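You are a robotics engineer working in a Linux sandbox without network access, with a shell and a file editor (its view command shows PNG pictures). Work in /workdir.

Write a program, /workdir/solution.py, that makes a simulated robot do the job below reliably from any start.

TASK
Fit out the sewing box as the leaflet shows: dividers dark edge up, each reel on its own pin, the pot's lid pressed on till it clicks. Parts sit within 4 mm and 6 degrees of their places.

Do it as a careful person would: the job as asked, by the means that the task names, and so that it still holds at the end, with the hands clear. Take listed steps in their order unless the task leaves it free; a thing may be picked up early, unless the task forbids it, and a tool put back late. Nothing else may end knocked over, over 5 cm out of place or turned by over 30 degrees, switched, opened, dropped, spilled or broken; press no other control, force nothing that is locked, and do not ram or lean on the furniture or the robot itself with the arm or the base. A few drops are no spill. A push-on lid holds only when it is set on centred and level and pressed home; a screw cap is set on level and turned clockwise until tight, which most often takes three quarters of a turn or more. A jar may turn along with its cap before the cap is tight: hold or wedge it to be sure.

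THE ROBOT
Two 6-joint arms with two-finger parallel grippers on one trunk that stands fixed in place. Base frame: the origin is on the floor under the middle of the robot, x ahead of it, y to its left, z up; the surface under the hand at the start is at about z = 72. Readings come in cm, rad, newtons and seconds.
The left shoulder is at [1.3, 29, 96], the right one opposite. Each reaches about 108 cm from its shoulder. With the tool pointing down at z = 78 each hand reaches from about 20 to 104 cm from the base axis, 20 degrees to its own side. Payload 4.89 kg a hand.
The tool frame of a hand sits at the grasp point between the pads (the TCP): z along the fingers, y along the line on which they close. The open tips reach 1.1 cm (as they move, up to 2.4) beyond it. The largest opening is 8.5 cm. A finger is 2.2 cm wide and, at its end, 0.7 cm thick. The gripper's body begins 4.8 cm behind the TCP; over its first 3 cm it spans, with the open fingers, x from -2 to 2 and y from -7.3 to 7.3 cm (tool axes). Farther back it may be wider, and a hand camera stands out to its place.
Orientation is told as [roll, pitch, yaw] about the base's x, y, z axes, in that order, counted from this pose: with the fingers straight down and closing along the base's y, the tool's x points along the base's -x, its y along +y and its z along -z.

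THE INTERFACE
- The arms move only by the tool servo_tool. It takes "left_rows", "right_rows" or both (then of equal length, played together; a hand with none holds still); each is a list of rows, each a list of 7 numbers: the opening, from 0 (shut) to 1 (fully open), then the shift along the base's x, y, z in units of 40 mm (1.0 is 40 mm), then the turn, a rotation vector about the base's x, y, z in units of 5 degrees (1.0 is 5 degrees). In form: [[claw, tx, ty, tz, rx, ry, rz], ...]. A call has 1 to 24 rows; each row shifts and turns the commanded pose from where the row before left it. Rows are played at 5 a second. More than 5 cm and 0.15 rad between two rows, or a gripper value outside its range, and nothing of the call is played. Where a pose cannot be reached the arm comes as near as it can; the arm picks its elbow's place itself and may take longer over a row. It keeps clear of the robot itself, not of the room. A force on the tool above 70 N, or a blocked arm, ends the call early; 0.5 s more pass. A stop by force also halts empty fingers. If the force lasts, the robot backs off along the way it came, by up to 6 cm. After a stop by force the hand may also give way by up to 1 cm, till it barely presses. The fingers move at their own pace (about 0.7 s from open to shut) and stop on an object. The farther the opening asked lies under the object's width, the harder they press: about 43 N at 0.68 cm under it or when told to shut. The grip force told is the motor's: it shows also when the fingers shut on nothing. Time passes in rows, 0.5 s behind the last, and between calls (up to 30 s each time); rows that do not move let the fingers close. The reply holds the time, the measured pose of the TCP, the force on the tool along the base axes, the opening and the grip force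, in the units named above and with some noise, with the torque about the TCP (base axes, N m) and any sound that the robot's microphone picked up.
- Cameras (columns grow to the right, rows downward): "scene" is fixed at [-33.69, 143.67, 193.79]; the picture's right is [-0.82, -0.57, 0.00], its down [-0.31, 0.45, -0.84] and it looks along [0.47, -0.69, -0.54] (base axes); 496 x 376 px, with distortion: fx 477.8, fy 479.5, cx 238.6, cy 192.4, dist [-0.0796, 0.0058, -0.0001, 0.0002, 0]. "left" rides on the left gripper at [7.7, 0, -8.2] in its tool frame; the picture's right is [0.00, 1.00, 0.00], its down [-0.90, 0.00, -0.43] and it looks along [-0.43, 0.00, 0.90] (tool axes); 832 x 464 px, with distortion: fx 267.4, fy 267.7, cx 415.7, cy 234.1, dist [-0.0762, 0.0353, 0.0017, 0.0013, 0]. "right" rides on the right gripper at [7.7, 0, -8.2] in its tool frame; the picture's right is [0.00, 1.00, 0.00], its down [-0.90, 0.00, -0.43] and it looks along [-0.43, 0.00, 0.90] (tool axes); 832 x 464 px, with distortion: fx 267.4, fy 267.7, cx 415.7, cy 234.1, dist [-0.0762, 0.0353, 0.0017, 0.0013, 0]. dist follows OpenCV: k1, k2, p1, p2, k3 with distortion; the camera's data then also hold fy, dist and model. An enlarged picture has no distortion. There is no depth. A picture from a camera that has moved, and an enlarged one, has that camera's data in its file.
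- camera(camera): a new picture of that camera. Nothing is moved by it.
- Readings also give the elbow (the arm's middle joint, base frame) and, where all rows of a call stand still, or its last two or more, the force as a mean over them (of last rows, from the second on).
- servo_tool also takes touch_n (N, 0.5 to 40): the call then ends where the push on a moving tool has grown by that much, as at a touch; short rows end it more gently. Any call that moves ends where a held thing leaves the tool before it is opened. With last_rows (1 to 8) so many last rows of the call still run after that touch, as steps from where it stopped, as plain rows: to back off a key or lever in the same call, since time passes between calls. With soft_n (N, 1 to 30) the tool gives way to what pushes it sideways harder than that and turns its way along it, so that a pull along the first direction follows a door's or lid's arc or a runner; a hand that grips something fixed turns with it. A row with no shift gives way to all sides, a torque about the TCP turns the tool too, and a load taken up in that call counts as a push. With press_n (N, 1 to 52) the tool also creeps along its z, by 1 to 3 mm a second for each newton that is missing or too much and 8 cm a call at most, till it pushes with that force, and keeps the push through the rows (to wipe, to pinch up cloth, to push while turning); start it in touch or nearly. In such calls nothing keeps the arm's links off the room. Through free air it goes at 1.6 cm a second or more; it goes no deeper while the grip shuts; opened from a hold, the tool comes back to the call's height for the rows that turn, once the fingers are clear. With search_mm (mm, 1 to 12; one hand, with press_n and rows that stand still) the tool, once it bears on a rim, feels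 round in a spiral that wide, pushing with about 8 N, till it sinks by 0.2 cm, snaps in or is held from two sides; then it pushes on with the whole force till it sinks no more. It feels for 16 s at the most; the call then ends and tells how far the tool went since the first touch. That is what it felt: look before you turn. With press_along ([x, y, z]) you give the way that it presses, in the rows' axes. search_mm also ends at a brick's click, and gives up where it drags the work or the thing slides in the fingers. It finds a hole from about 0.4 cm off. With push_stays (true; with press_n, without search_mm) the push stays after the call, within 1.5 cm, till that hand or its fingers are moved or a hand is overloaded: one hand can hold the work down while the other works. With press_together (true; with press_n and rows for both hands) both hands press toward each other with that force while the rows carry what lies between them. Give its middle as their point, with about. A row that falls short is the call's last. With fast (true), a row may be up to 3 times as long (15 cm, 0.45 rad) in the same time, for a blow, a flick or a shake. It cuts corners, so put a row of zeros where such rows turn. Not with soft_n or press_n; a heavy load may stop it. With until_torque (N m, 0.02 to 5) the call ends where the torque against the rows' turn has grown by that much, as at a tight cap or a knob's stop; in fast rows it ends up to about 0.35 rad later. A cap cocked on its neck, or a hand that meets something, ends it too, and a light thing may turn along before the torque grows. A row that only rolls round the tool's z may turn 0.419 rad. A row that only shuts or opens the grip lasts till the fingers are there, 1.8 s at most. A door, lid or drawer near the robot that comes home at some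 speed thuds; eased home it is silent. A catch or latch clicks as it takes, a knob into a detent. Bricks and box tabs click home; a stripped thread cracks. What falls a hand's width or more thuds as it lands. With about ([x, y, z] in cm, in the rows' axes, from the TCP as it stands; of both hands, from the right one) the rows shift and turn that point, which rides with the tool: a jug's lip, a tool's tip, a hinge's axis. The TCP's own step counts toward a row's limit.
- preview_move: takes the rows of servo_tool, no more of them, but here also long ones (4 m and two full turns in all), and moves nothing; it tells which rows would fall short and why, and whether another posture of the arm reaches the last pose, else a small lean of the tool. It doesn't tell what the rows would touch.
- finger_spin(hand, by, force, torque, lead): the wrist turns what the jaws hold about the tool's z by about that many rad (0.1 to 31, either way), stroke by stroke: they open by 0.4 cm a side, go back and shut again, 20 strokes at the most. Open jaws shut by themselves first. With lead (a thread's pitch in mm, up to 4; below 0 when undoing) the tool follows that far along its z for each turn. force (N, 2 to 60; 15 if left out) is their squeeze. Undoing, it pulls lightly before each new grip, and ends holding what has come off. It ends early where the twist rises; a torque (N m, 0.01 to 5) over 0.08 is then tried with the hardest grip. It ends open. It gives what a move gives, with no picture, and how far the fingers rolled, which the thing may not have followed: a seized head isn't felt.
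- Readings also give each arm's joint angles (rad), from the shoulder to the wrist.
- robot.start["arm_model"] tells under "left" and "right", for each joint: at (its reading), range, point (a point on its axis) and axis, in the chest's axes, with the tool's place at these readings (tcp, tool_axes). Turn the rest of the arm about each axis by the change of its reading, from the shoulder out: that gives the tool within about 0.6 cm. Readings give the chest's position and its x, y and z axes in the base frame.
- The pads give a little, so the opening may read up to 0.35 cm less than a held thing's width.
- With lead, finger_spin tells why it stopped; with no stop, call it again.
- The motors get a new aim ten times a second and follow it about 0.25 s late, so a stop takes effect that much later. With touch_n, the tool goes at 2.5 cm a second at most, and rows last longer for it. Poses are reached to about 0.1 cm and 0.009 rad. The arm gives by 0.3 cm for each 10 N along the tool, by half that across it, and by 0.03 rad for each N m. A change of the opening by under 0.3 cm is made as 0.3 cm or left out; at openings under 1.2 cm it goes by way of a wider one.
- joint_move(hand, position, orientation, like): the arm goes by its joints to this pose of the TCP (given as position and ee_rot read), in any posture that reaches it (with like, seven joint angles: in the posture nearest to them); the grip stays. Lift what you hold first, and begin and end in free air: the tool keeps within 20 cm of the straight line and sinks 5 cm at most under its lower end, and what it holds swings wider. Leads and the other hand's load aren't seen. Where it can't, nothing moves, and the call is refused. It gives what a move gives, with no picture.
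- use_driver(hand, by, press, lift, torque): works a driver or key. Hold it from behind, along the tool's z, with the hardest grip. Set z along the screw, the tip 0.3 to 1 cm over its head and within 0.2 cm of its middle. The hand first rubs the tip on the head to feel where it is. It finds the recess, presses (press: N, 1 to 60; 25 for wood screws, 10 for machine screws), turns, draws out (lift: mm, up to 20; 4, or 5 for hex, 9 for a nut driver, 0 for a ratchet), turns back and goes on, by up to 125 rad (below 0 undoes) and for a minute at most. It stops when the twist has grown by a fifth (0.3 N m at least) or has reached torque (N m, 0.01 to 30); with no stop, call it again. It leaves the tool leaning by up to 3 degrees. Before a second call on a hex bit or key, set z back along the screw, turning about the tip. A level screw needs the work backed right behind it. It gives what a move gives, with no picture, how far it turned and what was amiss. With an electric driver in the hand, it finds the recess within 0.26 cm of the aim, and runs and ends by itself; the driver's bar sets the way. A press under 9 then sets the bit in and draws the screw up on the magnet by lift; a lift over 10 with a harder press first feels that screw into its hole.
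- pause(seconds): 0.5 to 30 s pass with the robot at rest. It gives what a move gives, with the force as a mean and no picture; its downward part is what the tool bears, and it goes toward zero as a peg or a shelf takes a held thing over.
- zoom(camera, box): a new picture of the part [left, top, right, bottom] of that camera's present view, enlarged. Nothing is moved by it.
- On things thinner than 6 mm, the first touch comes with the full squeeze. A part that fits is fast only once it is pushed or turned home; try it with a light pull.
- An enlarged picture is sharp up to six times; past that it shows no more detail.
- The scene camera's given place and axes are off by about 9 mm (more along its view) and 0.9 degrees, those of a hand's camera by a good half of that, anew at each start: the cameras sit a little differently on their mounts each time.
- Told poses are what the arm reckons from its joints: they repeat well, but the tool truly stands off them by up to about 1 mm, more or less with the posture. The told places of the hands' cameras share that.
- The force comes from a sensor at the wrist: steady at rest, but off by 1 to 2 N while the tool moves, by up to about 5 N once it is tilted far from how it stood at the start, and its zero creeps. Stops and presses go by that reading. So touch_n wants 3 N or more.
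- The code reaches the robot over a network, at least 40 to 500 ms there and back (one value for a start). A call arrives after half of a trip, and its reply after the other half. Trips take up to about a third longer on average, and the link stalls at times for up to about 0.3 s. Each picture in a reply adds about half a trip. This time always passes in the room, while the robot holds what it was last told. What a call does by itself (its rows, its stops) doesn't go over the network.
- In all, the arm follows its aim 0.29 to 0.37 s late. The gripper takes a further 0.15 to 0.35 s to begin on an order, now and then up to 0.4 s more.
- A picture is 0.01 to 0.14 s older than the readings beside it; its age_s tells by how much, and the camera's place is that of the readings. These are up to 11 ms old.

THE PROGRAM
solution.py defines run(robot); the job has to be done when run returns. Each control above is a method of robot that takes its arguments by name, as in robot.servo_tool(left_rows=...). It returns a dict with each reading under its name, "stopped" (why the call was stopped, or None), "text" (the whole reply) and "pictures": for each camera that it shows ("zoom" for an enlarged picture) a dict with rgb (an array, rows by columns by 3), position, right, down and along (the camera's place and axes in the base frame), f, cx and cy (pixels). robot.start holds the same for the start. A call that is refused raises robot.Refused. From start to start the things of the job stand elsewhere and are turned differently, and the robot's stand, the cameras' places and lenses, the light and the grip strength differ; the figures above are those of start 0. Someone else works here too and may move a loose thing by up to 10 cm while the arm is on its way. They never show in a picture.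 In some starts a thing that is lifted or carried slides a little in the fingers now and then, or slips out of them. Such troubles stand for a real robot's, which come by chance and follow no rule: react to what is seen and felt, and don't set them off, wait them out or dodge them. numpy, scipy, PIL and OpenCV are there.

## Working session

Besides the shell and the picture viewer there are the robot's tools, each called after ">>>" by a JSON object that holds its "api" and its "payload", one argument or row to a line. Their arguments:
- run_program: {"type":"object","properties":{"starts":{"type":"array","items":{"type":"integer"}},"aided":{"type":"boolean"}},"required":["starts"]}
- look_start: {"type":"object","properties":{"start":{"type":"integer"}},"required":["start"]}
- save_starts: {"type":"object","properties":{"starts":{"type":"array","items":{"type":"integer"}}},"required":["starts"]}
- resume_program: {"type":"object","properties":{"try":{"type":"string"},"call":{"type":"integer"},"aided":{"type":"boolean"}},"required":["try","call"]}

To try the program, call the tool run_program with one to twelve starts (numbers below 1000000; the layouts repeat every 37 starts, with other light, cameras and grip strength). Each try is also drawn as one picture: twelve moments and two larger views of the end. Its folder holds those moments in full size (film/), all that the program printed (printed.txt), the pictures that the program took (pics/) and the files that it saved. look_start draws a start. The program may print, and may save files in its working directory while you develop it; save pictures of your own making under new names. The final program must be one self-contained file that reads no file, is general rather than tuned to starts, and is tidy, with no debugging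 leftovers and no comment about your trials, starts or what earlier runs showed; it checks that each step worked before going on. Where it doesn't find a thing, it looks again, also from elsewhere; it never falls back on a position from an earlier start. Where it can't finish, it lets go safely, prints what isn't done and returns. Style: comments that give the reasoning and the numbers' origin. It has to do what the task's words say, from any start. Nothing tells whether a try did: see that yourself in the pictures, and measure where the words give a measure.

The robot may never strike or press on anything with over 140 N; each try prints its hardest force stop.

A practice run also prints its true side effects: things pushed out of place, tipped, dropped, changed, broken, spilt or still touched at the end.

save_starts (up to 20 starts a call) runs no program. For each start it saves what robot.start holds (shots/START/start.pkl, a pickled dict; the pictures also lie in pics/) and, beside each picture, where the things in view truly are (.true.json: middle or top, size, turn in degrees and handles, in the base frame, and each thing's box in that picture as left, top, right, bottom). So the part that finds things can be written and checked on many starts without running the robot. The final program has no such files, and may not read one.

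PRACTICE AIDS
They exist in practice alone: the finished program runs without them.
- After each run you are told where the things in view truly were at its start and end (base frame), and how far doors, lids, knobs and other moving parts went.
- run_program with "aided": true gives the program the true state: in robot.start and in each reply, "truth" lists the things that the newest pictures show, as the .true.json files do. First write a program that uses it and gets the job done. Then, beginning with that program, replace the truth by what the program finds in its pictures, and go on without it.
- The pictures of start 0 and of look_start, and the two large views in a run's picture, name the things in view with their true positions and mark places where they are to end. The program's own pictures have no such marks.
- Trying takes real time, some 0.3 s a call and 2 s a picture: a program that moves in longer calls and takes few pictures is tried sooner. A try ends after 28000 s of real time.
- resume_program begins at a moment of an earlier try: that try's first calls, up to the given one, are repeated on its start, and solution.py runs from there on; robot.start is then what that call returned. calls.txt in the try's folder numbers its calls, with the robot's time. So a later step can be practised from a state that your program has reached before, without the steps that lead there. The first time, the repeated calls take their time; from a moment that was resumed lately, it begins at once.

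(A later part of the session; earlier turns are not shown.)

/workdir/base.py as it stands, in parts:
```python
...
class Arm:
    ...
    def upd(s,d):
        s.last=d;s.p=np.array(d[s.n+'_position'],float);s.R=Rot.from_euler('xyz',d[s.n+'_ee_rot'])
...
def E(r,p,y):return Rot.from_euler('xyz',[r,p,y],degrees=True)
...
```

>>> {"api": "run_program", "payload": {
  "starts": [0]
}}

```text
start 0: the program ran to its end; ended at 85 s after 64 calls; force stops 0; side effects: none; picture: runs/005_start0/film.png
truly, at the start (base frame, cm): sewing box middle [68.0, -9.8, 74.7], turned -87.0 degrees; long divider middle [66.8, 16.5, 73.9], turned -90.0 degrees; short divider middle [62.4, 16.5, 73.9], turned -90.0 degrees; long divider middle [75.6, 16.5, 73.9], turned -90.0 degrees; short divider middle [71.2, 16.5, 73.9], turned -90.0 degrees; red cotton reel middle [76.0, -40.5, 74.7], turned -90.0 degrees; orange cotton reel middle [69.5, -28.7, 74.7], turned -90.0 degrees; yellow cotton reel middle [76.0, -46.3, 74.7], turned -90.0 degrees; green cotton reel middle [76.0, -28.7, 74.7], turned -90.0 degrees; blue cotton reel middle [69.5, -34.5, 74.7], turned -90.0 degrees; purple cotton reel middle [76.0, -34.5, 74.7], turned -90.0 degrees; pincushion block middle [62.6, -30.5, 75.3], turned -90.0 degrees; button pot middle [62.6, -39.5, 74.6], turned -90.0 degrees; brass thimble middle [62.4, -46.3, 73.6], turned -90.0 degrees; button pot lid middle [69.3, -43.7, 73.1], turned -90.0 degrees; notions tray middle [69.0, -37.5, 72.8], turned -90.0 degrees
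truly, at the end (base frame, cm): sewing box middle [68.0, -9.8, 74.7], turned -87.0 degrees; long divider middle [66.8, 16.5, 73.9], turned -90.0 degrees; short divider middle [62.4, 16.5, 73.9], turned -90.0 degrees; long divider middle [75.6, 16.5, 73.9], turned -90.0 degrees; short divider middle [71.2, 16.5, 73.9], turned -90.0 degrees; red cotton reel middle [76.0, -40.5, 74.7], turned -90.0 degrees; orange cotton reel middle [69.5, -28.7, 74.7], turned -90.0 degrees; yellow cotton reel middle [76.0, -46.3, 74.7], turned -90.0 degrees; green cotton reel middle [76.0, -28.7, 74.7], turned -90.0 degrees; blue cotton reel middle [69.5, -34.5, 74.7], turned -90.0 degrees; purple cotton reel middle [76.0, -34.5, 74.7], turned -90.0 degrees; pincushion block middle [62.6, -30.5, 75.3], turned -90.0 degrees; button pot middle [62.6, -39.5, 74.6], turned -90.0 degrees; brass thimble middle [62.4, -46.3, 73.6], turned -90.0 degrees; button pot lid middle [69.3, -43.7, 73.1], turned -90.0 degrees; divider tray middle [69.0, 16.5, 72.8], turned -90.0 degrees
uch 71.0 [49.98, 9.96, 74.44] [0.003, -0.002, 0.004] [0.1, -0.1, 0.0] 1.72 0.1 stopped in row 10 (left hand): the force on the tool changed by as much as was asked; the commanded pose now lies on the row's line, as far along as the tool got []
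pause 72.0 [49.98, 9.95, 74.44] [0.003, -0.002, 0.004] [0.2, 0.2, -0.2] 1.72 0.1 None []
claw 0.1 74.4 [50.05, 10.01, 75.26] [-0.002, 0.007, -0.005] [0.3, 0.1, -0.7] 0.88 0.2 None []
touch 77.1 [50.04, 10.01, 74.43] [0.0, 0.005, -0.005] [0.2, 0.2, 0.4] 0.88 0.1 stopped in row 11 (left hand): the force on the tool changed by as much as was asked; the commanded pose now lies on the row's line, as far along as the tool got []
pause 78.2 [50.04, 10.01, 74.43] [-0.002, 0.007, -0.005] [0.5, 0.1, 0.0] 0.88 0.0 None []
claw 0 80.5 [49.93, 9.97, 75.26] [0.003, -0.002, 0.004] [0.9, 0.3, -0.3] 0.0 34.7 None []
touch 83.2 [49.97, 9.96, 74.39] [0.003, -0.002, 0.004] [0.9, -0.1, 0.4] 0.0 34.9 stopped in row 11 (left hand): the force on the tool changed by as much as was asked; the commanded pose now lies on the row's line, as far along as the tool got []
pause 84.3 [49.97, 9.96, 74.4] [0.003, -0.002, 0.004] [0.9, -0.1, 0.0] 0.0 33.9 None []
time: 83.2
left_position: [49.97, 9.96, 74.39]
left_ee_rot: [0.003, -0.002, 0.004]
left_wrist_force: [0.9, -0.1, 0.4]
left_wrist_torque: [0.0, 0.11, 0.0]
left_opening: 0.0
left_gripper_force: 34.9
left_joint angles: [0.382, 0.555, 0.0, 2.04, 2.595, 1.574, 0.387]
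left_elbow: [26.5, 32.99, 132.1]
right_position: [55.49, -36.76, 100.77]
right_ee_rot: [-0.002, -0.003, 0.001]
right_wrist_force: [1.0, 0.0, -0.2]
right_wrist_torque: [0.0, 0.15, 0.0]
right_opening: 8.52
right_gripper_force: 0.1
right_joint angles: [-0.168, 0.024, 0.0, 1.897, 1.925, 1.571, -0.169]
right_elbow: [7.21, -41.51, 138.5]
left joints allow a turn about the tool's z of: [3.316, -2.618]
chest position: [0.01, -0.0, 96.01]
chest axes: [[1.0, 0.0, 0.0], [0.0, 1.0, 0.0], [0.0, 0.0, 1.0]]
stopped in row 11 (left hand): the force on the tool changed by as much as was asked; the commanded pose now lies on the row's line, as far along as the tool got
{'stopped': None, 'text': 'left hand would fall short: row 1 (row 1: joint 3 at its end (1 is at the shoulder); short by 21.3 cm and 0.0 rad; no clear posture reaches the last pose from here)', 'left hand would fall short': 'row 1 (row 1: joint 3 at its end (1 is at the shoulder); short by 21.3 cm and 0.0 rad; no clear posture reaches the last pose from here)', 'pictures': {}}
0.430378952
```

```bash
cd /workdir; cat $(ls -d runs/* | tail -1)/printed.txt | head -64
```

```text
go 3.5 [69.94, 0.05, 90.07] [-0.004, 0.0, -1.576] [0.0, 0.4, -0.3] 8.52 0.2 None []
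zero 4.3 [69.97, 0.08, 90.03] [-0.004, 0.0, -1.572] [0.4, 0.2, -0.2] 8.52 0.2 None []
zero 5.2 [69.97, 0.07, 90.03] [-0.004, 0.0, -1.572] [0.4, 0.2, -0.1] 8.52 0.1 None []
zero 6.1 [69.97, 0.08, 90.03] [-0.004, 0.0, -1.572] [0.2, 0.1, -0.3] 8.52 0.2 None []
x+.02 7.0 [69.97, 0.07, 90.03] [-0.004, 0.0, -1.572] [0.1, 0.2, 0.0] 8.52 0.1 None []
x+.02 7.8 [69.97, 0.08, 90.03] [-0.004, 0.0, -1.572] [0.2, 0.0, -0.1] 8.52 0.0 None []
x+.02 8.8 [69.97, 0.07, 90.03] [-0.004, 0.0, -1.572] [0.2, 0.3, -0.3] 8.52 0.0 None []
x+.02 9.6 [70.12, 0.04, 90.03] [-0.004, 0.0, -1.572] [-0.1, 0.2, -0.3] 8.52 0.0 None []
x+.02 10.5 [70.11, 0.04, 90.03] [-0.004, 0.0, -1.572] [-0.1, 0.0, 0.0] 8.52 0.2 None []
x-.02 11.3 [70.11, 0.04, 90.03] [-0.004, 0.0, -1.572] [0.3, 0.1, -0.4] 8.52 0.1 None []
x-.02 12.2 [70.11, 0.04, 90.03] [-0.004, 0.0, -1.572] [0.1, 0.2, -0.5] 8.52 0.1 None []
x-.02 13.1 [69.96, 0.07, 90.0] [-0.004, 0.0, -1.572] [0.5, 0.2, -0.2] 8.52 0.0 None []
x-.02 14.0 [69.97, 0.07, 90.02] [-0.004, 0.0, -1.572] [0.8, 0.0, -0.5] 8.52 0.1 None []
x-.02 14.8 [69.97, 0.07, 90.02] [-0.004, 0.0, -1.572] [0.5, 0.3, -0.5] 8.52 0.0 None []
yaw+.002 15.7 [69.97, 0.07, 90.02] [-0.004, 0.0, -1.572] [0.5, 0.3, -0.4] 8.52 0.0 None []
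yaw+.002 16.6 [69.97, 0.07, 90.02] [-0.004, 0.0, -1.572] [0.8, 0.2, -0.6] 8.52 0.1 None []
yaw+.002 17.4 [69.97, 0.07, 90.02] [-0.003, 0.0, -1.564] [0.6, 0.5, -0.2] 8.52 0.0 None []
yaw+.002 18.3 [69.97, 0.07, 90.02] [-0.003, 0.0, -1.564] [0.7, 0.2, -0.5] 8.52 0.1 None []
yaw-.002 19.2 [69.97, 0.07, 90.02] [-0.003, 0.0, -1.564] [0.9, 0.1, -0.6] 8.52 0.1 None []
yaw-.002 20.0 [69.97, 0.07, 90.02] [-0.003, 0.0, -1.564] [0.6, 0.3, -0.4] 8.52 0.0 None []
yaw-.002 20.9 [69.97, 0.07, 90.02] [-0.003, 0.0, -1.564] [0.5, 0.3, -0.4] 8.52 0.1 None []
yaw-.002 21.8 [69.97, 0.07, 90.02] [-0.003, 0.0, -1.573] [0.7, 0.2, -0.1] 8.52 0.2 None []
corr 22.6 [70.03, -0.01, 90.03] [-0.003, 0.0, -1.573] [0.3, 0.2, -0.5] 8.52 0.0 None []
corr 23.5 [69.99, 0.0, 90.0] [0.007, -0.004, -1.564] [0.5, 0.2, 0.0] 8.52 0.0 None []
corr 24.4 [69.99, 0.0, 89.99] [0.002, 0.003, -1.572] [0.6, 0.1, -0.4] 8.52 0.1 None []
corr 25.2 [70.01, 0.0, 90.0] [-0.005, -0.002, -1.572] [0.5, -0.2, -0.1] 8.52 0.1 None []
corr 26.1 [69.98, 0.0, 89.98] [0.002, 0.003, -1.573] [0.6, 0.2, -0.4] 8.52 0.1 None []
go 29.6 [50.01, 9.94, 80.03] [-0.002, -0.005, 0.007] [1.0, -0.2, -0.3] 8.52 0.0 None []
corr 30.4 [49.99, 10.05, 80.01] [0.0, 0.009, -0.005] [0.9, -0.1, -0.6] 8.52 0.0 None []
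corr 31.3 [50.01, 9.95, 80.02] [-0.002, -0.003, -0.005] [0.6, 0.4, -0.2] 8.52 0.0 None []
corr 32.1 [49.94, 10.02, 80.02] [-0.002, -0.003, 0.003] [0.7, 0.0, -0.3] 8.52 0.1 None []
claw 1 33.2 [49.97, 9.97, 75.17] [0.005, 0.002, 0.003] [0.3, 0.1, 0.4] 8.52 0.1 None []
touch 38.5 [50.01, 9.92, 73.08] [0.005, 0.0, 0.003] [0.7, 0.1, 0.4] 8.52 0.0 stopped in row 23 (left hand): the force on the tool changed by as much as was asked; the commanded pose now lies on the row's line, as far along as the tool got []
pause 39.5 [50.01, 9.92, 73.09] [0.005, 0.0, 0.005] [0.8, 0.5, 0.3] 8.52 0.1 None []
claw 0.75 41.9 [50.04, 9.99, 75.2] [0.005, 0.002, 0.005] [0.3, 0.3, -0.6] 6.44 0.1 None []
touch 45.8 [50.03, 9.98, 73.8] [0.005, 0.002, 0.005] [0.8, 0.3, 0.1] 6.44 0.0 stopped in row 16 (left hand): the force on the tool changed by as much as was asked; the commanded pose now lies on the row's line, as far along as the tool got []
pause 46.8 [50.03, 9.98, 73.8] [0.005, 0.0, 0.005] [0.5, 0.1, -0.2] 6.44 0.0 None []
claw 0.6 49.2 [49.98, 9.98, 75.16] [0.004, -0.002, 0.003] [0.4, 0.2, -0.1] 5.12 0.0 None []
touch 52.4 [50.0, 9.96, 74.08] [0.004, -0.002, 0.003] [0.7, 0.2, 0.3] 5.12 0.2 stopped in row 13 (left hand): the force on the tool changed by as much as was asked; the commanded pose now lies on the row's line, as far along as the tool got []
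pause 53.5 [50.01, 9.95, 74.09] [0.004, -0.002, 0.003] [0.6, -0.2, -0.2] 5.12 0.1 None []
claw 0.5 55.9 [49.94, 10.02, 75.16] [-0.003, -0.007, 0.004] [0.5, -0.1, -0.5] 4.24 0.1 None []
touch 58.8 [49.96, 10.03, 74.23] [-0.002, -0.005, 0.003] [0.5, 0.3, 0.5] 4.24 0.0 stopped in row 12 (left hand): the force on the tool changed by as much as was asked; the commanded pose now lies on the row's line, as far along as the tool got []
pause 59.9 [49.97, 10.03, 74.23] [-0.004, -0.007, 0.003] [0.4, 0.3, -0.1] 4.24 0.1 None []
claw 0.35 62.2 [50.02, 9.96, 75.18] [-0.002, 0.005, -0.005] [0.2, 0.4, -0.2] 2.92 0.1 None []
touch 65.0 [49.97, 9.97, 74.38] [0.0, 0.005, -0.005] [0.4, 0.1, 0.5] 2.92 0.0 stopped in row 11 (left hand): the force on the tool changed by as much as was asked; the commanded pose now lies on the row's line, as far along as the tool got []
pause 66.1 [49.97, 9.97, 74.38] [-0.002, 0.005, -0.005] [0.7, 0.3, 0.0] 2.92 0.1 None []
claw 0.2 68.4 [49.97, 9.94, 75.2] [0.003, -0.002, 0.004] [0.3, 0.0, -0.5] 1.72 0.2 None []
touch 71.0 [49.98, 9.96, 74.44] [0.003, -0.002, 0.004] [0.1, -0.1, 0.0] 1.72 0.1 stopped in row 10 (left hand): the force on the tool changed by as much as was asked; the commanded pose now lies on the row's line, as far along as the tool got []
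pause 72.0 [49.98, 9.95, 74.44] [0.003, -0.002, 0.004] [0.2, 0.2, -0.2] 1.72 0.1 None []
claw 0.1 74.4 [50.05, 10.01, 75.26] [-0.002, 0.007, -0.005] [0.3, 0.1, -0.7] 0.88 0.2 None []
touch 77.1 [50.04, 10.01, 74.43] [0.0, 0.005, -0.005] [0.2, 0.2, 0.4] 0.88 0.1 stopped in row 11 (left hand): the force on the tool changed by as much as was asked; the commanded pose now lies on the row's line, as far along as the tool got []
pause 78.2 [50.04, 10.01, 74.43] [-0.002, 0.007, -0.005] [0.5, 0.1, 0.0] 0.88 0.0 None []
claw 0 80.5 [49.93, 9.97, 75.26] [0.003, -0.002, 0.004] [0.9, 0.3, -0.3] 0.0 34.7 None []
touch 83.2 [49.97, 9.96, 74.39] [0.003, -0.002, 0.004] [0.9, -0.1, 0.4] 0.0 34.9 stopped in row 11 (left hand): the force on the tool changed by as much as was asked; the commanded pose now lies on the row's line, as far along as the tool got []
pause 84.3 [49.97, 9.96, 74.4] [0.003, -0.002, 0.004] [0.9, -0.1, 0.0] 0.0 33.9 None []
time: 83.2
left_position: [49.97, 9.96, 74.39]
left_ee_rot: [0.003, -0.002, 0.004]
left_wrist_force: [0.9, -0.1, 0.4]
left_wrist_torque: [0.0, 0.11, 0.0]
left_opening: 0.0
left_gripper_force: 34.9
left_joint angles: [0.382, 0.555, 0.0, 2.04, 2.595, 1.574, 0.387]
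left_elbow: [26.5, 32.99, 132.1]
```

```bash
cd /workdir; cat base.py > solution.py; cat >> solution.py <<'E'
def run(robot):
    L=Arm(robot,'left');R=Arm(robot,'right')
    S=dict(p=L.p.copy(),R=L.R)
    def path(W,t):
        rows=[]
        for p,Q,n in W:
            p=np.array(p,float);dp=p-S['p'];dr=(Q*S['R'].inv()).as_rotvec()
            rows+=[[1.,*map(float,dp/n/4),*map(float,np.degrees(dr)/n/5)]]*n;S['p']=p;S['R']=Q
        d=robot.servo_tool(left_rows=rows);L.upd(d)
        print(t,np.round(L.p-S['p'],2),np.round((L.R*S['R'].inv()).as_rotvec()*1000),d['left_joint angles'])
    P=np.array([70,0,90.]);Q=E(0,0,-90)
    path([(P,Q,20)],'go')
    for i in range(10):
        p=P+[.02*i,0,0];q=Rot.from_rotvec([0,0,.001*i])*Q
        path([(p+[.5,.5,.5],E(2,2,2)*q,2),(p,q,2),(p,q,2)],'wiggle')
    for i in range(10):
        p=P+[.02*i,0,0];q=Rot.from_rotvec([0,0,.001*i])*Q
        path([(p+np.array([.5,.5,.5])*k,E(2*k,2*k,2*k)*q,1) for k in (1,1,.6,.35,.2,.1,.05,.02,0,0)],'ease')
    for i in range(8):
        p=P+[.02*i,0,0];q=Rot.from_rotvec([0,0,.001*i])*Q
        path([(p+np.array([.5,.5,.5])*k,E(2*k,2*k,2*k)*q,1) for k in (.5,-.4,.32,-.25,.2,-.15,.1,-.05,0,0)],'dither')
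    for i in range(14):
        path([(P-[0,0,.1*i],Q,1)],'down')
    for i in range(14):
        path([(P-[0,0,1.3],Rot.from_rotvec([0,0,.002*i])*Q,1)],'yaw')
E
```

```text
(no output)
```

>>> {"api": "run_program", "payload": {
  "starts": [0,1]
}}

```text
start 0: the program ran to its end; ended at 96 s after 57 calls; force stops 0; side effects: none; picture: runs/006_start0/film.png
truly, at the start (base frame, cm): sewing box middle [68.0, -9.8, 74.7], turned -87.0 degrees; long divider middle [66.8, 16.5, 73.9], turned -90.0 degrees; short divider middle [62.4, 16.5, 73.9], turned -90.0 degrees; long divider middle [75.6, 16.5, 73.9], turned -90.0 degrees; short divider middle [71.2, 16.5, 73.9], turned -90.0 degrees; red cotton reel middle [76.0, -40.5, 74.7], turned -90.0 degrees; orange cotton reel middle [69.5, -28.7, 74.7], turned -90.0 degrees; yellow cotton reel middle [76.0, -46.3, 74.7], turned -90.0 degrees; green cotton reel middle [76.0, -28.7, 74.7], turned -90.0 degrees; blue cotton reel middle [69.5, -34.5, 74.7], turned -90.0 degrees; purple cotton reel middle [76.0, -34.5, 74.7], turned -90.0 degrees; pincushion block middle [62.6, -30.5, 75.3], turned -90.0 degrees; button pot middle [62.6, -39.5, 74.6], turned -90.0 degrees; brass thimble middle [62.4, -46.3, 73.6], turned -90.0 degrees; button pot lid middle [69.3, -43.7, 73.1], turned -90.0 degrees; notions tray middle [69.0, -37.5, 72.8], turned -90.0 degrees
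truly, at the end (base frame, cm): sewing box middle [68.0, -9.8, 74.7], turned -87.0 degrees; long divider middle [66.8, 16.5, 73.9], turned -90.0 degrees; short divider middle [62.4, 16.5, 73.9], turned -90.0 degrees; long divider middle [75.6, 16.5, 73.9], turned -90.0 degrees; short divider middle [71.2, 16.5, 73.9], turned -90.0 degrees; red cotton reel middle [76.0, -40.5, 74.7], turned -90.0 degrees; orange cotton reel middle [69.5, -28.7, 74.7], turned -90.0 degrees; yellow cotton reel middle [76.0, -46.3, 74.7], turned -90.0 degrees; green cotton reel middle [76.0, -28.7, 74.7], turned -90.0 degrees; blue cotton reel middle [69.5, -34.5, 74.7], turned -90.0 degrees; purple cotton reel middle [76.0, -34.5, 74.7], turned -90.0 degrees; pincushion block middle [62.6, -30.5, 75.3], turned -90.0 degrees; button pot middle [62.6, -39.5, 74.6], turned -90.0 degrees; brass thimble middle [62.4, -46.3, 73.6], turned -90.0 degrees; button pot lid middle [69.3, -43.7, 73.1], turned -90.0 degrees; divider tray middle [69.0, 16.5, 72.8], turned -90.0 degrees
. -5.] [0.407, 0.738, 0.0, 1.178, 1.918, 1.569, -1.162]
down [-0.06 -0.15 -0.09] [-2. -0.  2.] [0.407, 0.737, 0.0, 1.183, 1.92, 1.569, -1.162]
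down [-0.09 -0.17 -0.09] [-2. -0.  2.] [0.407, 0.737, 0.0, 1.185, 1.922, 1.569, -1.162]
down [-0.07 -0.16 -0.09] [-2. -0.  2.] [0.407, 0.738, 0.0, 1.187, 1.925, 1.569, -1.162]
down [-0.09 -0.15 -0.08] [-2. -0.  2.] [0.407, 0.738, 0.0, 1.187, 1.927, 1.569, -1.162]
down [-0.08 -0.16 -0.11] [-2. -0.  2.] [0.407, 0.74, 0.0, 1.189, 1.929, 1.569, -1.162]
down [-0.09 -0.14 -0.08] [-2. -0.  2.] [0.407, 0.74, 0.0, 1.19, 1.93, 1.569, -1.162]
down [-0.07 -0.15 -0.08] [-2. -0.  2.] [0.407, 0.742, 0.0, 1.19, 1.932, 1.569, -1.162]
down [-0.07 -0.16 -0.1 ] [-2. -0.  2.] [0.407, 0.742, 0.0, 1.192, 1.936, 1.569, -1.162]
down [-0.07 -0.15 -0.08] [-2. -0.  2.] [0.407, 0.744, 0.0, 1.194, 1.937, 1.569, -1.162]
down [-0.06 -0.15 -0.09] [-2. -0.  2.] [0.407, 0.744, 0.0, 1.194, 1.939, 1.569, -1.162]
down [-0.07 -0.15 -0.1 ] [-2. -0.  2.] [0.407, 0.745, 0.0, 1.196, 1.941, 1.569, -1.162]
down [-0.07 -0.15 -0.11] [-2. -0.  2.] [0.407, 0.745, 0.0, 1.196, 1.943, 1.569, -1.162]
down [-0.07 -0.18 -0.12] [-2. -0.  2.] [0.407, 0.747, 0.0, 1.197, 1.944, 1.569, -1.162]
down [-0.07 -0.14 -0.12] [-2. -0.  2.] [0.407, 0.747, 0.0, 1.199, 1.948, 1.569, -1.162]
yaw [-0.07 -0.14 -0.11] [-2. -0.  2.] [0.407, 0.747, 0.0, 1.199, 1.948, 1.569, -1.162]
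yaw [-0.07 -0.14 -0.11] [-2. -0. -0.] [0.407, 0.747, 0.0, 1.199, 1.948, 1.569, -1.162]
yaw [-0.07 -0.14 -0.11] [-2. -0. -2.] [0.407, 0.747, 0.0, 1.199, 1.948, 1.569, -1.162]
yaw [-0.07 -0.14 -0.12] [-2. -0. -4.] [0.407, 0.747, 0.0, 1.199, 1.948, 1.569, -1.162]
yaw [-0.07 -0.14 -0.11] [-2. -0. -6.] [0.407, 0.747, 0.0, 1.199, 1.948, 1.569, -1.162]
yaw [-0.07 -0.14 -0.11] [-2. -0. -8.] [0.407, 0.747, 0.0, 1.199, 1.948, 1.569, -1.162]
yaw [-0.07 -0.14 -0.11] [-2. -0. -1.] [0.407, 0.747, 0.0, 1.199, 1.948, 1.569, -1.154]
yaw [-0.07 -0.14 -0.11] [-2. -0. -3.] [0.407, 0.747, 0.0, 1.199, 1.948, 1.569, -1.154]
yaw [-0.07 -0.14 -0.11] [-2. -0. -5.] [0.407, 0.747, 0.0, 1.199, 1.948, 1.569, -1.154]
yaw [-0.07 -0.14 -0.11] [-2. -0. -7.] [0.407, 0.747, 0.0, 1.199, 1.948, 1.569, -1.154]
yaw [-0.07 -0.14 -0.11] [-2. -0. -1.] [0.407, 0.747, 0.0, 1.199, 1.948, 1.569, -1.145]
yaw [-0.07 -0.14 -0.11] [-2. -0. -3.] [0.407, 0.747, 0.0, 1.199, 1.948, 1.569, -1.145]
yaw [-0.07 -0.14 -0.11] [-2. -0. -5.] [0.407, 0.747, 0.0, 1.199, 1.948, 1.569, -1.145]
yaw [-0.07 -0.14 -0.11] [-2. -0. -7.] [0.407, 0.747, 0.0, 1.199, 1.948, 1.569, -1.145]

start 1: the program ran to its end; ended at 99 s after 57 calls; force stops 0; side effects: none; picture: runs/006_start1/film.png
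truly, at the start (base frame, cm): sewing box middle [72.0, -10.5, 74.7], turned -90.0 degrees; long divider middle [72.4, 16.3, 73.9], turned -88.0 degrees; short divider middle [68.0, 16.1, 73.9], turned -88.0 degrees; long divider middle [81.2, 16.6, 73.9], turned -88.0 degrees; short divider middle [76.8, 16.4, 73.9], turned -88.0 degrees; red cotton reel middle [81.0, -40.5, 74.7], turned -90.0 degrees; orange cotton reel middle [74.5, -28.7, 74.7], turned -90.0 degrees; yellow cotton reel middle [81.0, -46.3, 74.7], turned -90.0 degrees; green cotton reel middle [81.0, -28.7, 74.7], turned -90.0 degrees; blue cotton reel middle [74.5, -34.5, 74.7], turned -90.0 degrees; purple cotton reel middle [81.0, -34.5, 74.7], turned -90.0 degrees; pincushion block middle [67.6, -30.5, 75.3], turned -90.0 degrees; button pot middle [67.6, -39.5, 74.6], turned -90.0 degrees; brass thimble middle [67.4, -46.3, 73.6], turned -90.0 degrees; button pot lid middle [74.3, -43.7, 73.1], turned -90.0 degrees; notions tray middle [74.0, -37.5, 72.8], turned -90.0 degrees
truly, at the end (base frame, cm): sewing box middle [72.0, -10.5, 74.7], turned -90.0 degrees; long divider middle [72.4, 16.3, 73.9], turned -88.0 degrees; short divider middle [68.0, 16.1, 73.9], turned -88.0 degrees; long divider middle [81.2, 16.6, 73.9], turned -88.0 degrees; short divider middle [76.8, 16.4, 73.9], turned -88.0 degrees; red cotton reel middle [81.0, -40.5, 74.7], turned -90.0 degrees; orange cotton reel middle [74.5, -28.7, 74.7], turned -90.0 degrees; yellow cotton reel middle [81.0, -46.3, 74.7], turned -90.0 degrees; green cotton reel middle [81.0, -28.7, 74.7], turned -90.0 degrees; blue cotton reel middle [74.5, -34.5, 74.7], turned -90.0 degrees; purple cotton reel middle [81.0, -34.5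, 74.7], turned -90.0 degrees; pincushion block middle [67.6, -30.5, 75.3], turned -90.0 degrees; button pot middle [67.6, -39.5, 74.6], turned -90.0 degrees; brass thimble middle [67.4, -46.3, 73.6], turned -90.0 degrees; button pot lid middle [74.3, -43.7, 73.1], turned -90.0 degrees; divider tray middle [74.6, 16.4, 72.8], turned -88.0 degrees
dither [ 0.03 -0.11 -0.12] [-2.  2.  2.] [0.405, 0.742, 0.0, 1.175, 1.915, 1.569, -1.157]
down [ 0.09 -0.14 -0.09] [-2.  2. -0.] [0.405, 0.74, 0.0, 1.176, 1.915, 1.569, -1.166]
down [ 0.09 -0.14  0.01] [-2.  2. -0.] [0.405, 0.74, 0.0, 1.176, 1.915, 1.569, -1.166]
down [ 0.11 -0.14 -0.02] [-2.  2. -0.] [0.405, 0.74, 0.0, 1.178, 1.918, 1.569, -1.166]
down [ 0.08 -0.14 -0.03] [-2.  2. -0.] [0.405, 0.742, 0.0, 1.18, 1.92, 1.569, -1.166]
down [ 0.1  -0.13 -0.02] [-2.  2. -0.] [0.405, 0.744, 0.0, 1.18, 1.922, 1.569, -1.166]
down [ 0.07 -0.16 -0.04] [-2.  2. -0.] [0.405, 0.744, 0.0, 1.182, 1.923, 1.569, -1.166]
down [ 0.09 -0.15 -0.03] [-2.  2. -0.] [0.405, 0.745, 0.0, 1.183, 1.927, 1.569, -1.166]
down [ 0.08 -0.13 -0.05] [-2.  2. -0.] [0.405, 0.745, 0.0, 1.183, 1.929, 1.569, -1.166]
down [ 0.06 -0.17 -0.05] [-2.  2. -0.] [0.405, 0.747, 0.0, 1.185, 1.93, 1.569, -1.166]
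down [ 0.1  -0.14 -0.02] [-2.  2. -0.] [0.405, 0.747, 0.0, 1.187, 1.932, 1.569, -1.166]
down [ 0.08 -0.14 -0.04] [-2.  2. -0.] [0.405, 0.749, 0.0, 1.187, 1.936, 1.569, -1.166]
down [ 0.07 -0.15 -0.06] [-2.  2. -0.] [0.405, 0.749, 0.0, 1.189, 1.937, 1.569, -1.166]
down [ 0.07 -0.15 -0.04] [-2.  2. -0.] [0.405, 0.75, 0.0, 1.19, 1.939, 1.569, -1.166]
down [ 0.09 -0.14 -0.06] [-2.  2. -0.] [0.405, 0.75, 0.0, 1.19, 1.941, 1.569, -1.166]
yaw [ 0.09 -0.14 -0.05] [-2.  2. -0.] [0.405, 0.75, 0.0, 1.19, 1.941, 1.569, -1.166]
yaw [ 0.09 -0.14 -0.05] [-2.  2. -2.] [0.405, 0.75, 0.0, 1.19, 1.941, 1.569, -1.166]
yaw [ 0.09 -0.14 -0.05] [-2.  2. -4.] [0.405, 0.75, 0.0, 1.19, 1.941, 1.569, -1.166]
yaw [ 0.09 -0.14 -0.05] [-2.  2. -6.] [0.405, 0.75, 0.0, 1.19, 1.941, 1.569, -1.166]
yaw [ 0.09 -0.14 -0.05] [-2.  2.  1.] [0.405, 0.75, 0.0, 1.19, 1.941, 1.569, -1.155]
yaw [ 0.09 -0.14 -0.05] [-2.  2. -1.] [0.405, 0.75, 0.0, 1.19, 1.941, 1.569, -1.157]
yaw [ 0.09 -0.14 -0.05] [-2.  2. -3.] [0.405, 0.75, 0.0, 1.19, 1.941, 1.569, -1.157]
yaw [ 0.09 -0.14 -0.05] [-2.  2. -5.] [0.405, 0.75, 0.0, 1.19, 1.941, 1.569, -1.157]
yaw [ 0.09 -0.14 -0.05] [-2.  2. -7.] [0.405, 0.75, 0.0, 1.19, 1.941, 1.569, -1.157]
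yaw [ 0.09 -0.14 -0.05] [-2.  2. -0.] [0.405, 0.75, 0.0, 1.19, 1.941, 1.569, -1.148]
yaw [ 0.09 -0.14 -0.05] [-2.  2. -2.] [0.405, 0.75, 0.0, 1.19, 1.941, 1.569, -1.148]
yaw [ 0.09 -0.14 -0.05] [-2.  2. -4.] [0.405, 0.75, 0.0, 1.19, 1.941, 1.569, -1.148]
yaw [ 0.09 -0.15 -0.05] [-2.  2. -6.] [0.405, 0.75, 0.0, 1.19, 1.941, 1.569, -1.148]
yaw [ 0.09 -0.14 -0.05] [-2.  2. -0.] [0.405, 0.75, 0.0, 1.19, 1.941, 1.569, -1.14]
```

```bash
cd /workdir; ls -l --time-style=full-iso runs/*/printed.txt; for d in $(ls -d runs/* | tail -2); do cat $d/printed.txt; done
```

```text
-rw-r--r-- 1 agent agent 5943 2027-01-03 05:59:38.828450632 +0000 runs/003_start0/printed.txt
-rw-r--r-- 1 agent agent   14 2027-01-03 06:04:13.329455451 +0000 runs/004_start0/printed.txt
-rw-r--r-- 1 agent agent 7450 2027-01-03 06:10:14.404422089 +0000 runs/005_start0/printed.txt
-rw-r--r-- 1 agent agent 5006 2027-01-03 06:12:38.894604865 +0000 runs/006_start0/printed.txt
-rw-r--r-- 1 agent agent 4951 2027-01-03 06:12:40.445762031 +0000 runs/006_start1/printed.txt
go [-0.07 -0.03 -0.02] [-2. -2. -3.] [0.405, 0.733, 0.0, 1.187, 1.923, 1.569, -1.169]
wiggle [-0.05  0.01 -0.04] [-0. -2. -0.] [0.405, 0.735, 0.0, 1.185, 1.92, 1.571, -1.166]
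wiggle [-0.08  0.01 -0.09] [ 0.  0. -1.] [0.405, 0.735, 0.0, 1.187, 1.922, 1.571, -1.166]
wiggle [-0.07 -0.04 -0.05] [ 2.  0. -0.] [0.407, 0.737, 0.0, 1.183, 1.918, 1.573, -1.162]
wiggle [-0.09  0.02 -0.05] [ 4.  0. -1.] [0.405, 0.737, 0.0, 1.183, 1.916, 1.574, -1.162]
wiggle [-0.07 -0.01 -0.06] [-0.  2. -2.] [0.405, 0.737, 0.0, 1.182, 1.916, 1.571, -1.164]
wiggle [-0.06  0.   -0.06] [5. 0. 4.] [0.407, 0.738, 0.0, 1.178, 1.915, 1.574, -1.155]
wiggle [-0.08  0.04 -0.05] [4. 2. 3.] [0.405, 0.738, 0.0, 1.178, 1.913, 1.573, -1.157]
wiggle [-0.15  0.03 -0.03] [ 4. -2.  2.] [0.405, 0.737, 0.0, 1.182, 1.916, 1.574, -1.157]
wiggle [-0.09  0.03 -0.02] [5. 2. 3.] [0.405, 0.738, 0.0, 1.176, 1.911, 1.574, -1.155]
wiggle [-0.06 -0.01 -0.04] [-1.  2.  2.] [0.403, 0.738, 0.0, 1.178, 1.916, 1.569, -1.157]
ease [-0.05  0.07 -0.04] [5. 2. 5.] [0.405, 0.735, 0.0, 1.182, 1.913, 1.574, -1.159]
ease [-0.04  0.05 -0.08] [3. 4. 4.] [0.405, 0.738, 0.0, 1.178, 1.911, 1.573, -1.161]
ease [-0.04  0.1  -0.08] [5. 2. 2.] [0.405, 0.737, 0.0, 1.182, 1.915, 1.576, -1.162]
ease [-0.03  0.09 -0.07] [-0.  1.  2.] [0.403, 0.735, 0.0, 1.183, 1.916, 1.571, -1.161]
ease [-0.01  0.08 -0.08] [-4.  2. -4.] [0.403, 0.735, 0.0, 1.183, 1.92, 1.567, -1.168]
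ease [-0.03  0.04 -0.1 ] [-0.  2.  1.] [0.403, 0.737, 0.0, 1.182, 1.918, 1.569, -1.162]
ease [-0.1   0.04 -0.05] [-2. -2.  1.] [0.403, 0.735, 0.0, 1.185, 1.922, 1.569, -1.161]
ease [-0.09  0.08 -0.04] [ 3.  4. -2.] [0.403, 0.738, 0.0, 1.176, 1.909, 1.573, -1.162]
ease [-0.09  0.07 -0.03] [3. 4. 4.] [0.403, 0.738, 0.0, 1.176, 1.909, 1.571, -1.155]
ease [-0.08  0.09 -0.07] [-3.  2. -4.] [0.401, 0.737, 0.0, 1.182, 1.918, 1.567, -1.164]
dither [-0.08  0.09 -0.13] [-0.  2.  2.] [0.405, 0.735, 0.0, 1.187, 1.918, 1.571, -1.164]
dither [-0.09 -0.01 -0.11] [-2. -0. -1.] [0.405, 0.735, 0.0, 1.187, 1.922, 1.569, -1.166]
dither [-0.08 -0.03 -0.08] [-1.  0. -4.] [0.405, 0.735, 0.0, 1.185, 1.922, 1.569, -1.168]
dither [-0.05 -0.05 -0.06] [ 2.  2. -5.] [0.405, 0.738, 0.0, 1.178, 1.913, 1.573, -1.166]
dither [-0.06 -0.1  -0.05] [-0.  2. -0.] [0.407, 0.738, 0.0, 1.176, 1.915, 1.571, -1.161]
dither [-0.07 -0.07 -0.08] [-2. -0. -3.] [0.405, 0.738, 0.0, 1.18, 1.918, 1.569, -1.164]
dither [-0.12 -0.09 -0.1 ] [-4. -2. -2.] [0.405, 0.737, 0.0, 1.183, 1.922, 1.569, -1.162]
dither [-0.08 -0.2  -0.1 ] [-2. -0. -5.] [0.407, 0.738, 0.0, 1.178, 1.918, 1.569, -1.162]
down [-0.06 -0.15 -0.09] [-2. -0.  2.] [0.407, 0.737, 0.0, 1.183, 1.92, 1.569, -1.162]
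down [-0.09 -0.17 -0.09] [-2. -0.  2.] [0.407, 0.737, 0.0, 1.185, 1.922, 1.569, -1.162]
down [-0.07 -0.16 -0.09] [-2. -0.  2.] [0.407, 0.738, 0.0, 1.187, 1.925, 1.569, -1.162]
down [-0.09 -0.15 -0.08] [-2. -0.  2.] [0.407, 0.738, 0.0, 1.187, 1.927, 1.569, -1.162]
down [-0.08 -0.16 -0.11] [-2. -0.  2.] [0.407, 0.74, 0.0, 1.189, 1.929, 1.569, -1.162]
down [-0.09 -0.14 -0.08] [-2. -0.  2.] [0.407, 0.74, 0.0, 1.19, 1.93, 1.569, -1.162]
down [-0.07 -0.15 -0.08] [-2. -0.  2.] [0.407, 0.742, 0.0, 1.19, 1.932, 1.569, -1.162]
down [-0.07 -0.16 -0.1 ] [-2. -0.  2.] [0.407, 0.742, 0.0, 1.192, 1.936, 1.569, -1.162]
down [-0.07 -0.15 -0.08] [-2. -0.  2.] [0.407, 0.744, 0.0, 1.194, 1.937, 1.569, -1.162]
down [-0.06 -0.15 -0.09] [-2. -0.  2.] [0.407, 0.744, 0.0, 1.194, 1.939, 1.569, -1.162]
down [-0.07 -0.15 -0.1 ] [-2. -0.  2.] [0.407, 0.745, 0.0, 1.196, 1.941, 1.569, -1.162]
down [-0.07 -0.15 -0.11] [-2. -0.  2.] [0.407, 0.745, 0.0, 1.196, 1.943, 1.569, -1.162]
down [-0.07 -0.18 -0.12] [-2. -0.  2.] [0.407, 0.747, 0.0, 1.197, 1.944, 1.569, -1.162]
down [-0.07 -0.14 -0.12] [-2. -0.  2.] [0.407, 0.747, 0.0, 1.199, 1.948, 1.569, -1.162]
yaw [-0.07 -0.14 -0.11] [-2. -0.  2.] [0.407, 0.747, 0.0, 1.199, 1.948, 1.569, -1.162]
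yaw [-0.07 -0.14 -0.11] [-2. -0. -0.] [0.407, 0.747, 0.0, 1.199, 1.948, 1.569, -1.162]
yaw [-0.07 -0.14 -0.11] [-2. -0. -2.] [0.407, 0.747, 0.0, 1.199, 1.948, 1.569, -1.162]
yaw [-0.07 -0.14 -0.12] [-2. -0. -4.] [0.407, 0.747, 0.0, 1.199, 1.948, 1.569, -1.162]
yaw [-0.07 -0.14 -0.11] [-2. -0. -6.] [0.407, 0.747, 0.0, 1.199, 1.948, 1.569, -1.162]
yaw [-0.07 -0.14 -0.11] [-2. -0. -8.] [0.407, 0.747, 0.0, 1.199, 1.948, 1.569, -1.162]
yaw [-0.07 -0.14 -0.11] [-2. -0. -1.] [0.407, 0.747, 0.0, 1.199, 1.948, 1.569, -1.154]
yaw [-0.07 -0.14 -0.11] [-2. -0. -3.] [0.407, 0.747, 0.0, 1.199, 1.948, 1.569, -1.154]
yaw [-0.07 -0.14 -0.11] [-2. -0. -5.] [0.407, 0.747, 0.0, 1.199, 1.948, 1.569, -1.154]
yaw [-0.07 -0.14 -0.11] [-2. -0. -7.] [0.407, 0.747, 0.0, 1.199, 1.948, 1.569, -1.154]
yaw [-0.07 -0.14 -0.11] [-2. -0. -1.] [0.407, 0.747, 0.0, 1.199, 1.948, 1.569, -1.145]
yaw [-0.07 -0.14 -0.11] [-2. -0. -3.] [0.407, 0.747, 0.0, 1.199, 1.948, 1.569, -1.145]
yaw [-0.07 -0.14 -0.11] [-2. -0. -5.] [0.407, 0.747, 0.0, 1.199, 1.948, 1.569, -1.145]
yaw [-0.07 -0.14 -0.11] [-2. -0. -7.] [0.407, 0.747, 0.0, 1.199, 1.948, 1.569, -1.145]
go [ 0.02  0.01 -0.01] [ 3. -2. -2.] [0.405, 0.737, 0.0, 1.18, 1.916, 1.574, -1.168]
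wiggle [ 0.02  0.03 -0.06] [4. 0. 4.] [0.405, 0.737, 0.0, 1.18, 1.916, 1.574, -1.162]
wiggle [ 0.05  0.04 -0.04] [4. 2. 3.] [0.405, 0.738, 0.0, 1.178, 1.913, 1.573, -1.162]
wiggle [ 0.02  0.01 -0.04] [-2. -0. -0.] [0.403, 0.737, 0.0, 1.182, 1.918, 1.569, -1.166]
wiggle [ 0.03  0.   -0.04] [2. 5. 1.] [0.403, 0.74, 0.0, 1.173, 1.908, 1.571, -1.164]
wiggle [ 0.    0.03 -0.04] [-2.  2.  3.] [0.403, 0.737, 0.0, 1.18, 1.916, 1.567, -1.161]
wiggle [ 0.04  0.04 -0.05] [-0.  2.  2.] [0.403, 0.738, 0.0, 1.176, 1.913, 1.569, -1.161]
wiggle [ 0.07  0.06 -0.02] [-2.  2.  1.] [0.403, 0.738, 0.0, 1.176, 1.915, 1.569, -1.161]
wiggle [ 0.04  0.06 -0.04] [-2.  2. -0.] [0.403, 0.738, 0.0, 1.176, 1.913, 1.569, -1.161]
wiggle [ 0.03  0.02 -0.07] [-0.  3.  1.] [0.403, 0.742, 0.0, 1.173, 1.911, 1.571, -1.159]
wiggle [ 0.01  0.04 -0.08] [-4. -0.  3.] [0.401, 0.738, 0.0, 1.18, 1.918, 1.567, -1.155]
ease [ 0.07  0.06 -0.06] [2. 5. 2.] [0.403, 0.738, 0.0, 1.176, 1.909, 1.571, -1.164]
ease [ 0.04  0.08 -0.05] [-4. -0.  4.] [0.403, 0.735, 0.0, 1.185, 1.92, 1.567, -1.164]
ease [ 0.08  0.08 -0.03] [2. 7. 5.] [0.403, 0.74, 0.0, 1.173, 1.906, 1.571, -1.161]
ease [ 0.09  0.07 -0.05] [-0.  5.  4.] [0.403, 0.74, 0.0, 1.176, 1.911, 1.569, -1.161]
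ease [ 0.09  0.1  -0.03] [1. 7. 1.] [0.403, 0.74, 0.0, 1.171, 1.906, 1.569, -1.162]
ease [ 0.03  0.06 -0.07] [-5.  2.  2.] [0.401, 0.737, 0.0, 1.182, 1.918, 1.566, -1.162]
ease [ 0.04  0.07 -0.06] [-5.  2. -2.] [0.401, 0.737, 0.0, 1.182, 1.918, 1.566, -1.166]
ease [ 0.05  0.09 -0.05] [-0.  5. -0.] [0.401, 0.74, 0.0, 1.173, 1.908, 1.569, -1.162]
ease [ 0.04  0.15 -0.07] [ 0. -3. -1.] [0.403, 0.737, 0.0, 1.183, 1.923, 1.573, -1.162]
ease [ 0.09  0.14 -0.04] [3. 2. 2.] [0.403, 0.74, 0.0, 1.173, 1.909, 1.573, -1.159]
dither [ 0.    0.09 -0.06] [2. 0. 2.] [0.403, 0.735, 0.0, 1.183, 1.916, 1.573, -1.166]
dither [ 0.03  0.1  -0.07] [2. 0. 1.] [0.403, 0.737, 0.0, 1.183, 1.918, 1.573, -1.166]
dither [-0.01 -0.   -0.04] [ 0.  0. -0.] [0.405, 0.737, 0.0, 1.182, 1.918, 1.571, -1.164]
dither [ 0.06  0.02 -0.06] [2. 0. 2.] [0.405, 0.738, 0.0, 1.178, 1.916, 1.573, -1.161]
dither [ 0.06  0.01 -0.06] [2. 4. 1.] [0.403, 0.74, 0.0, 1.175, 1.911, 1.571, -1.162]
dither [ 0.03 -0.08 -0.04] [ 2.  4. -0.] [0.405, 0.742, 0.0, 1.171, 1.908, 1.571, -1.161]
dither [-0.04 -0.08 -0.09] [-3. -0. -2.] [0.405, 0.738, 0.0, 1.178, 1.918, 1.567, -1.164]
dither [ 0.03 -0.11 -0.12] [-2.  2.  2.] [0.405, 0.742, 0.0, 1.175, 1.915, 1.569, -1.157]
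down [ 0.09 -0.14 -0.09] [-2.  2. -0.] [0.405, 0.74, 0.0, 1.176, 1.915, 1.569, -1.166]
down [ 0.09 -0.14  0.01] [-2.  2. -0.] [0.405, 0.74, 0.0, 1.176, 1.915, 1.569, -1.166]
down [ 0.11 -0.14 -0.02] [-2.  2. -0.] [0.405, 0.74, 0.0, 1.178, 1.918, 1.569, -1.166]
down [ 0.08 -0.14 -0.03] [-2.  2. -0.] [0.405, 0.742, 0.0, 1.18, 1.92, 1.569, -1.166]
down [ 0.1  -0.13 -0.02] [-2.  2. -0.] [0.405, 0.744, 0.0, 1.18, 1.922, 1.569, -1.166]
down [ 0.07 -0.16 -0.04] [-2.  2. -0.] [0.405, 0.744, 0.0, 1.182, 1.923, 1.569, -1.166]
down [ 0.09 -0.15 -0.03] [-2.  2. -0.] [0.405, 0.745, 0.0, 1.183, 1.927, 1.569, -1.166]
down [ 0.08 -0.13 -0.05] [-2.  2. -0.] [0.405, 0.745, 0.0, 1.183, 1.929, 1.569, -1.166]
down [ 0.06 -0.17 -0.05] [-2.  2. -0.] [0.405, 0.747, 0.0, 1.185, 1.93, 1.569, -1.166]
down [ 0.1  -0.14 -0.02] [-2.  2. -0.] [0.405, 0.747, 0.0, 1.187, 1.932, 1.569, -1.166]
down [ 0.08 -0.14 -0.04] [-2.  2. -0.] [0.405, 0.749, 0.0, 1.187, 1.936, 1.569, -1.166]
down [ 0.07 -0.15 -0.06] [-2.  2. -0.] [0.405, 0.749, 0.0, 1.189, 1.937, 1.569, -1.166]
down [ 0.07 -0.15 -0.04] [-2.  2. -0.] [0.405, 0.75, 0.0, 1.19, 1.939, 1.569, -1.166]
down [ 0.09 -0.14 -0.06] [-2.  2. -0.] [0.405, 0.75, 0.0, 1.19, 1.941, 1.569, -1.166]
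yaw [ 0.09 -0.14 -0.05] [-2.  2. -0.] [0.405, 0.75, 0.0, 1.19, 1.941, 1.569, -1.166]
yaw [ 0.09 -0.14 -0.05] [-2.  2. -2.] [0.405, 0.75, 0.0, 1.19, 1.941, 1.569, -1.166]
yaw [ 0.09 -0.14 -0.05] [-2.  2. -4.] [0.405, 0.75, 0.0, 1.19, 1.941, 1.569, -1.166]
yaw [ 0.09 -0.14 -0.05] [-2.  2. -6.] [0.405, 0.75, 0.0, 1.19, 1.941, 1.569, -1.166]
yaw [ 0.09 -0.14 -0.05] [-2.  2.  1.] [0.405, 0.75, 0.0, 1.19, 1.941, 1.569, -1.155]
yaw [ 0.09 -0.14 -0.05] [-2.  2. -1.] [0.405, 0.75, 0.0, 1.19, 1.941, 1.569, -1.157]
yaw [ 0.09 -0.14 -0.05] [-2.  2. -3.] [0.405, 0.75, 0.0, 1.19, 1.941, 1.569, -1.157]
yaw [ 0.09 -0.14 -0.05] [-2.  2. -5.] [0.405, 0.75, 0.0, 1.19, 1.941, 1.569, -1.157]
yaw [ 0.09 -0.14 -0.05] [-2.  2. -7.] [0.405, 0.75, 0.0, 1.19, 1.941, 1.569, -1.157]
yaw [ 0.09 -0.14 -0.05] [-2.  2. -0.] [0.405, 0.75, 0.0, 1.19, 1.941, 1.569, -1.148]
yaw [ 0.09 -0.14 -0.05] [-2.  2. -2.] [0.405, 0.75, 0.0, 1.19, 1.941, 1.569, -1.148]
yaw [ 0.09 -0.14 -0.05] [-2.  2. -4.] [0.405, 0.75, 0.0, 1.19, 1.941, 1.569, -1.148]
yaw [ 0.09 -0.15 -0.05] [-2.  2. -6.] [0.405, 0.75, 0.0, 1.19, 1.941, 1.569, -1.148]
yaw [ 0.09 -0.14 -0.05] [-2.  2. -0.] [0.405, 0.75, 0.0, 1.19, 1.941, 1.569, -1.14]
```

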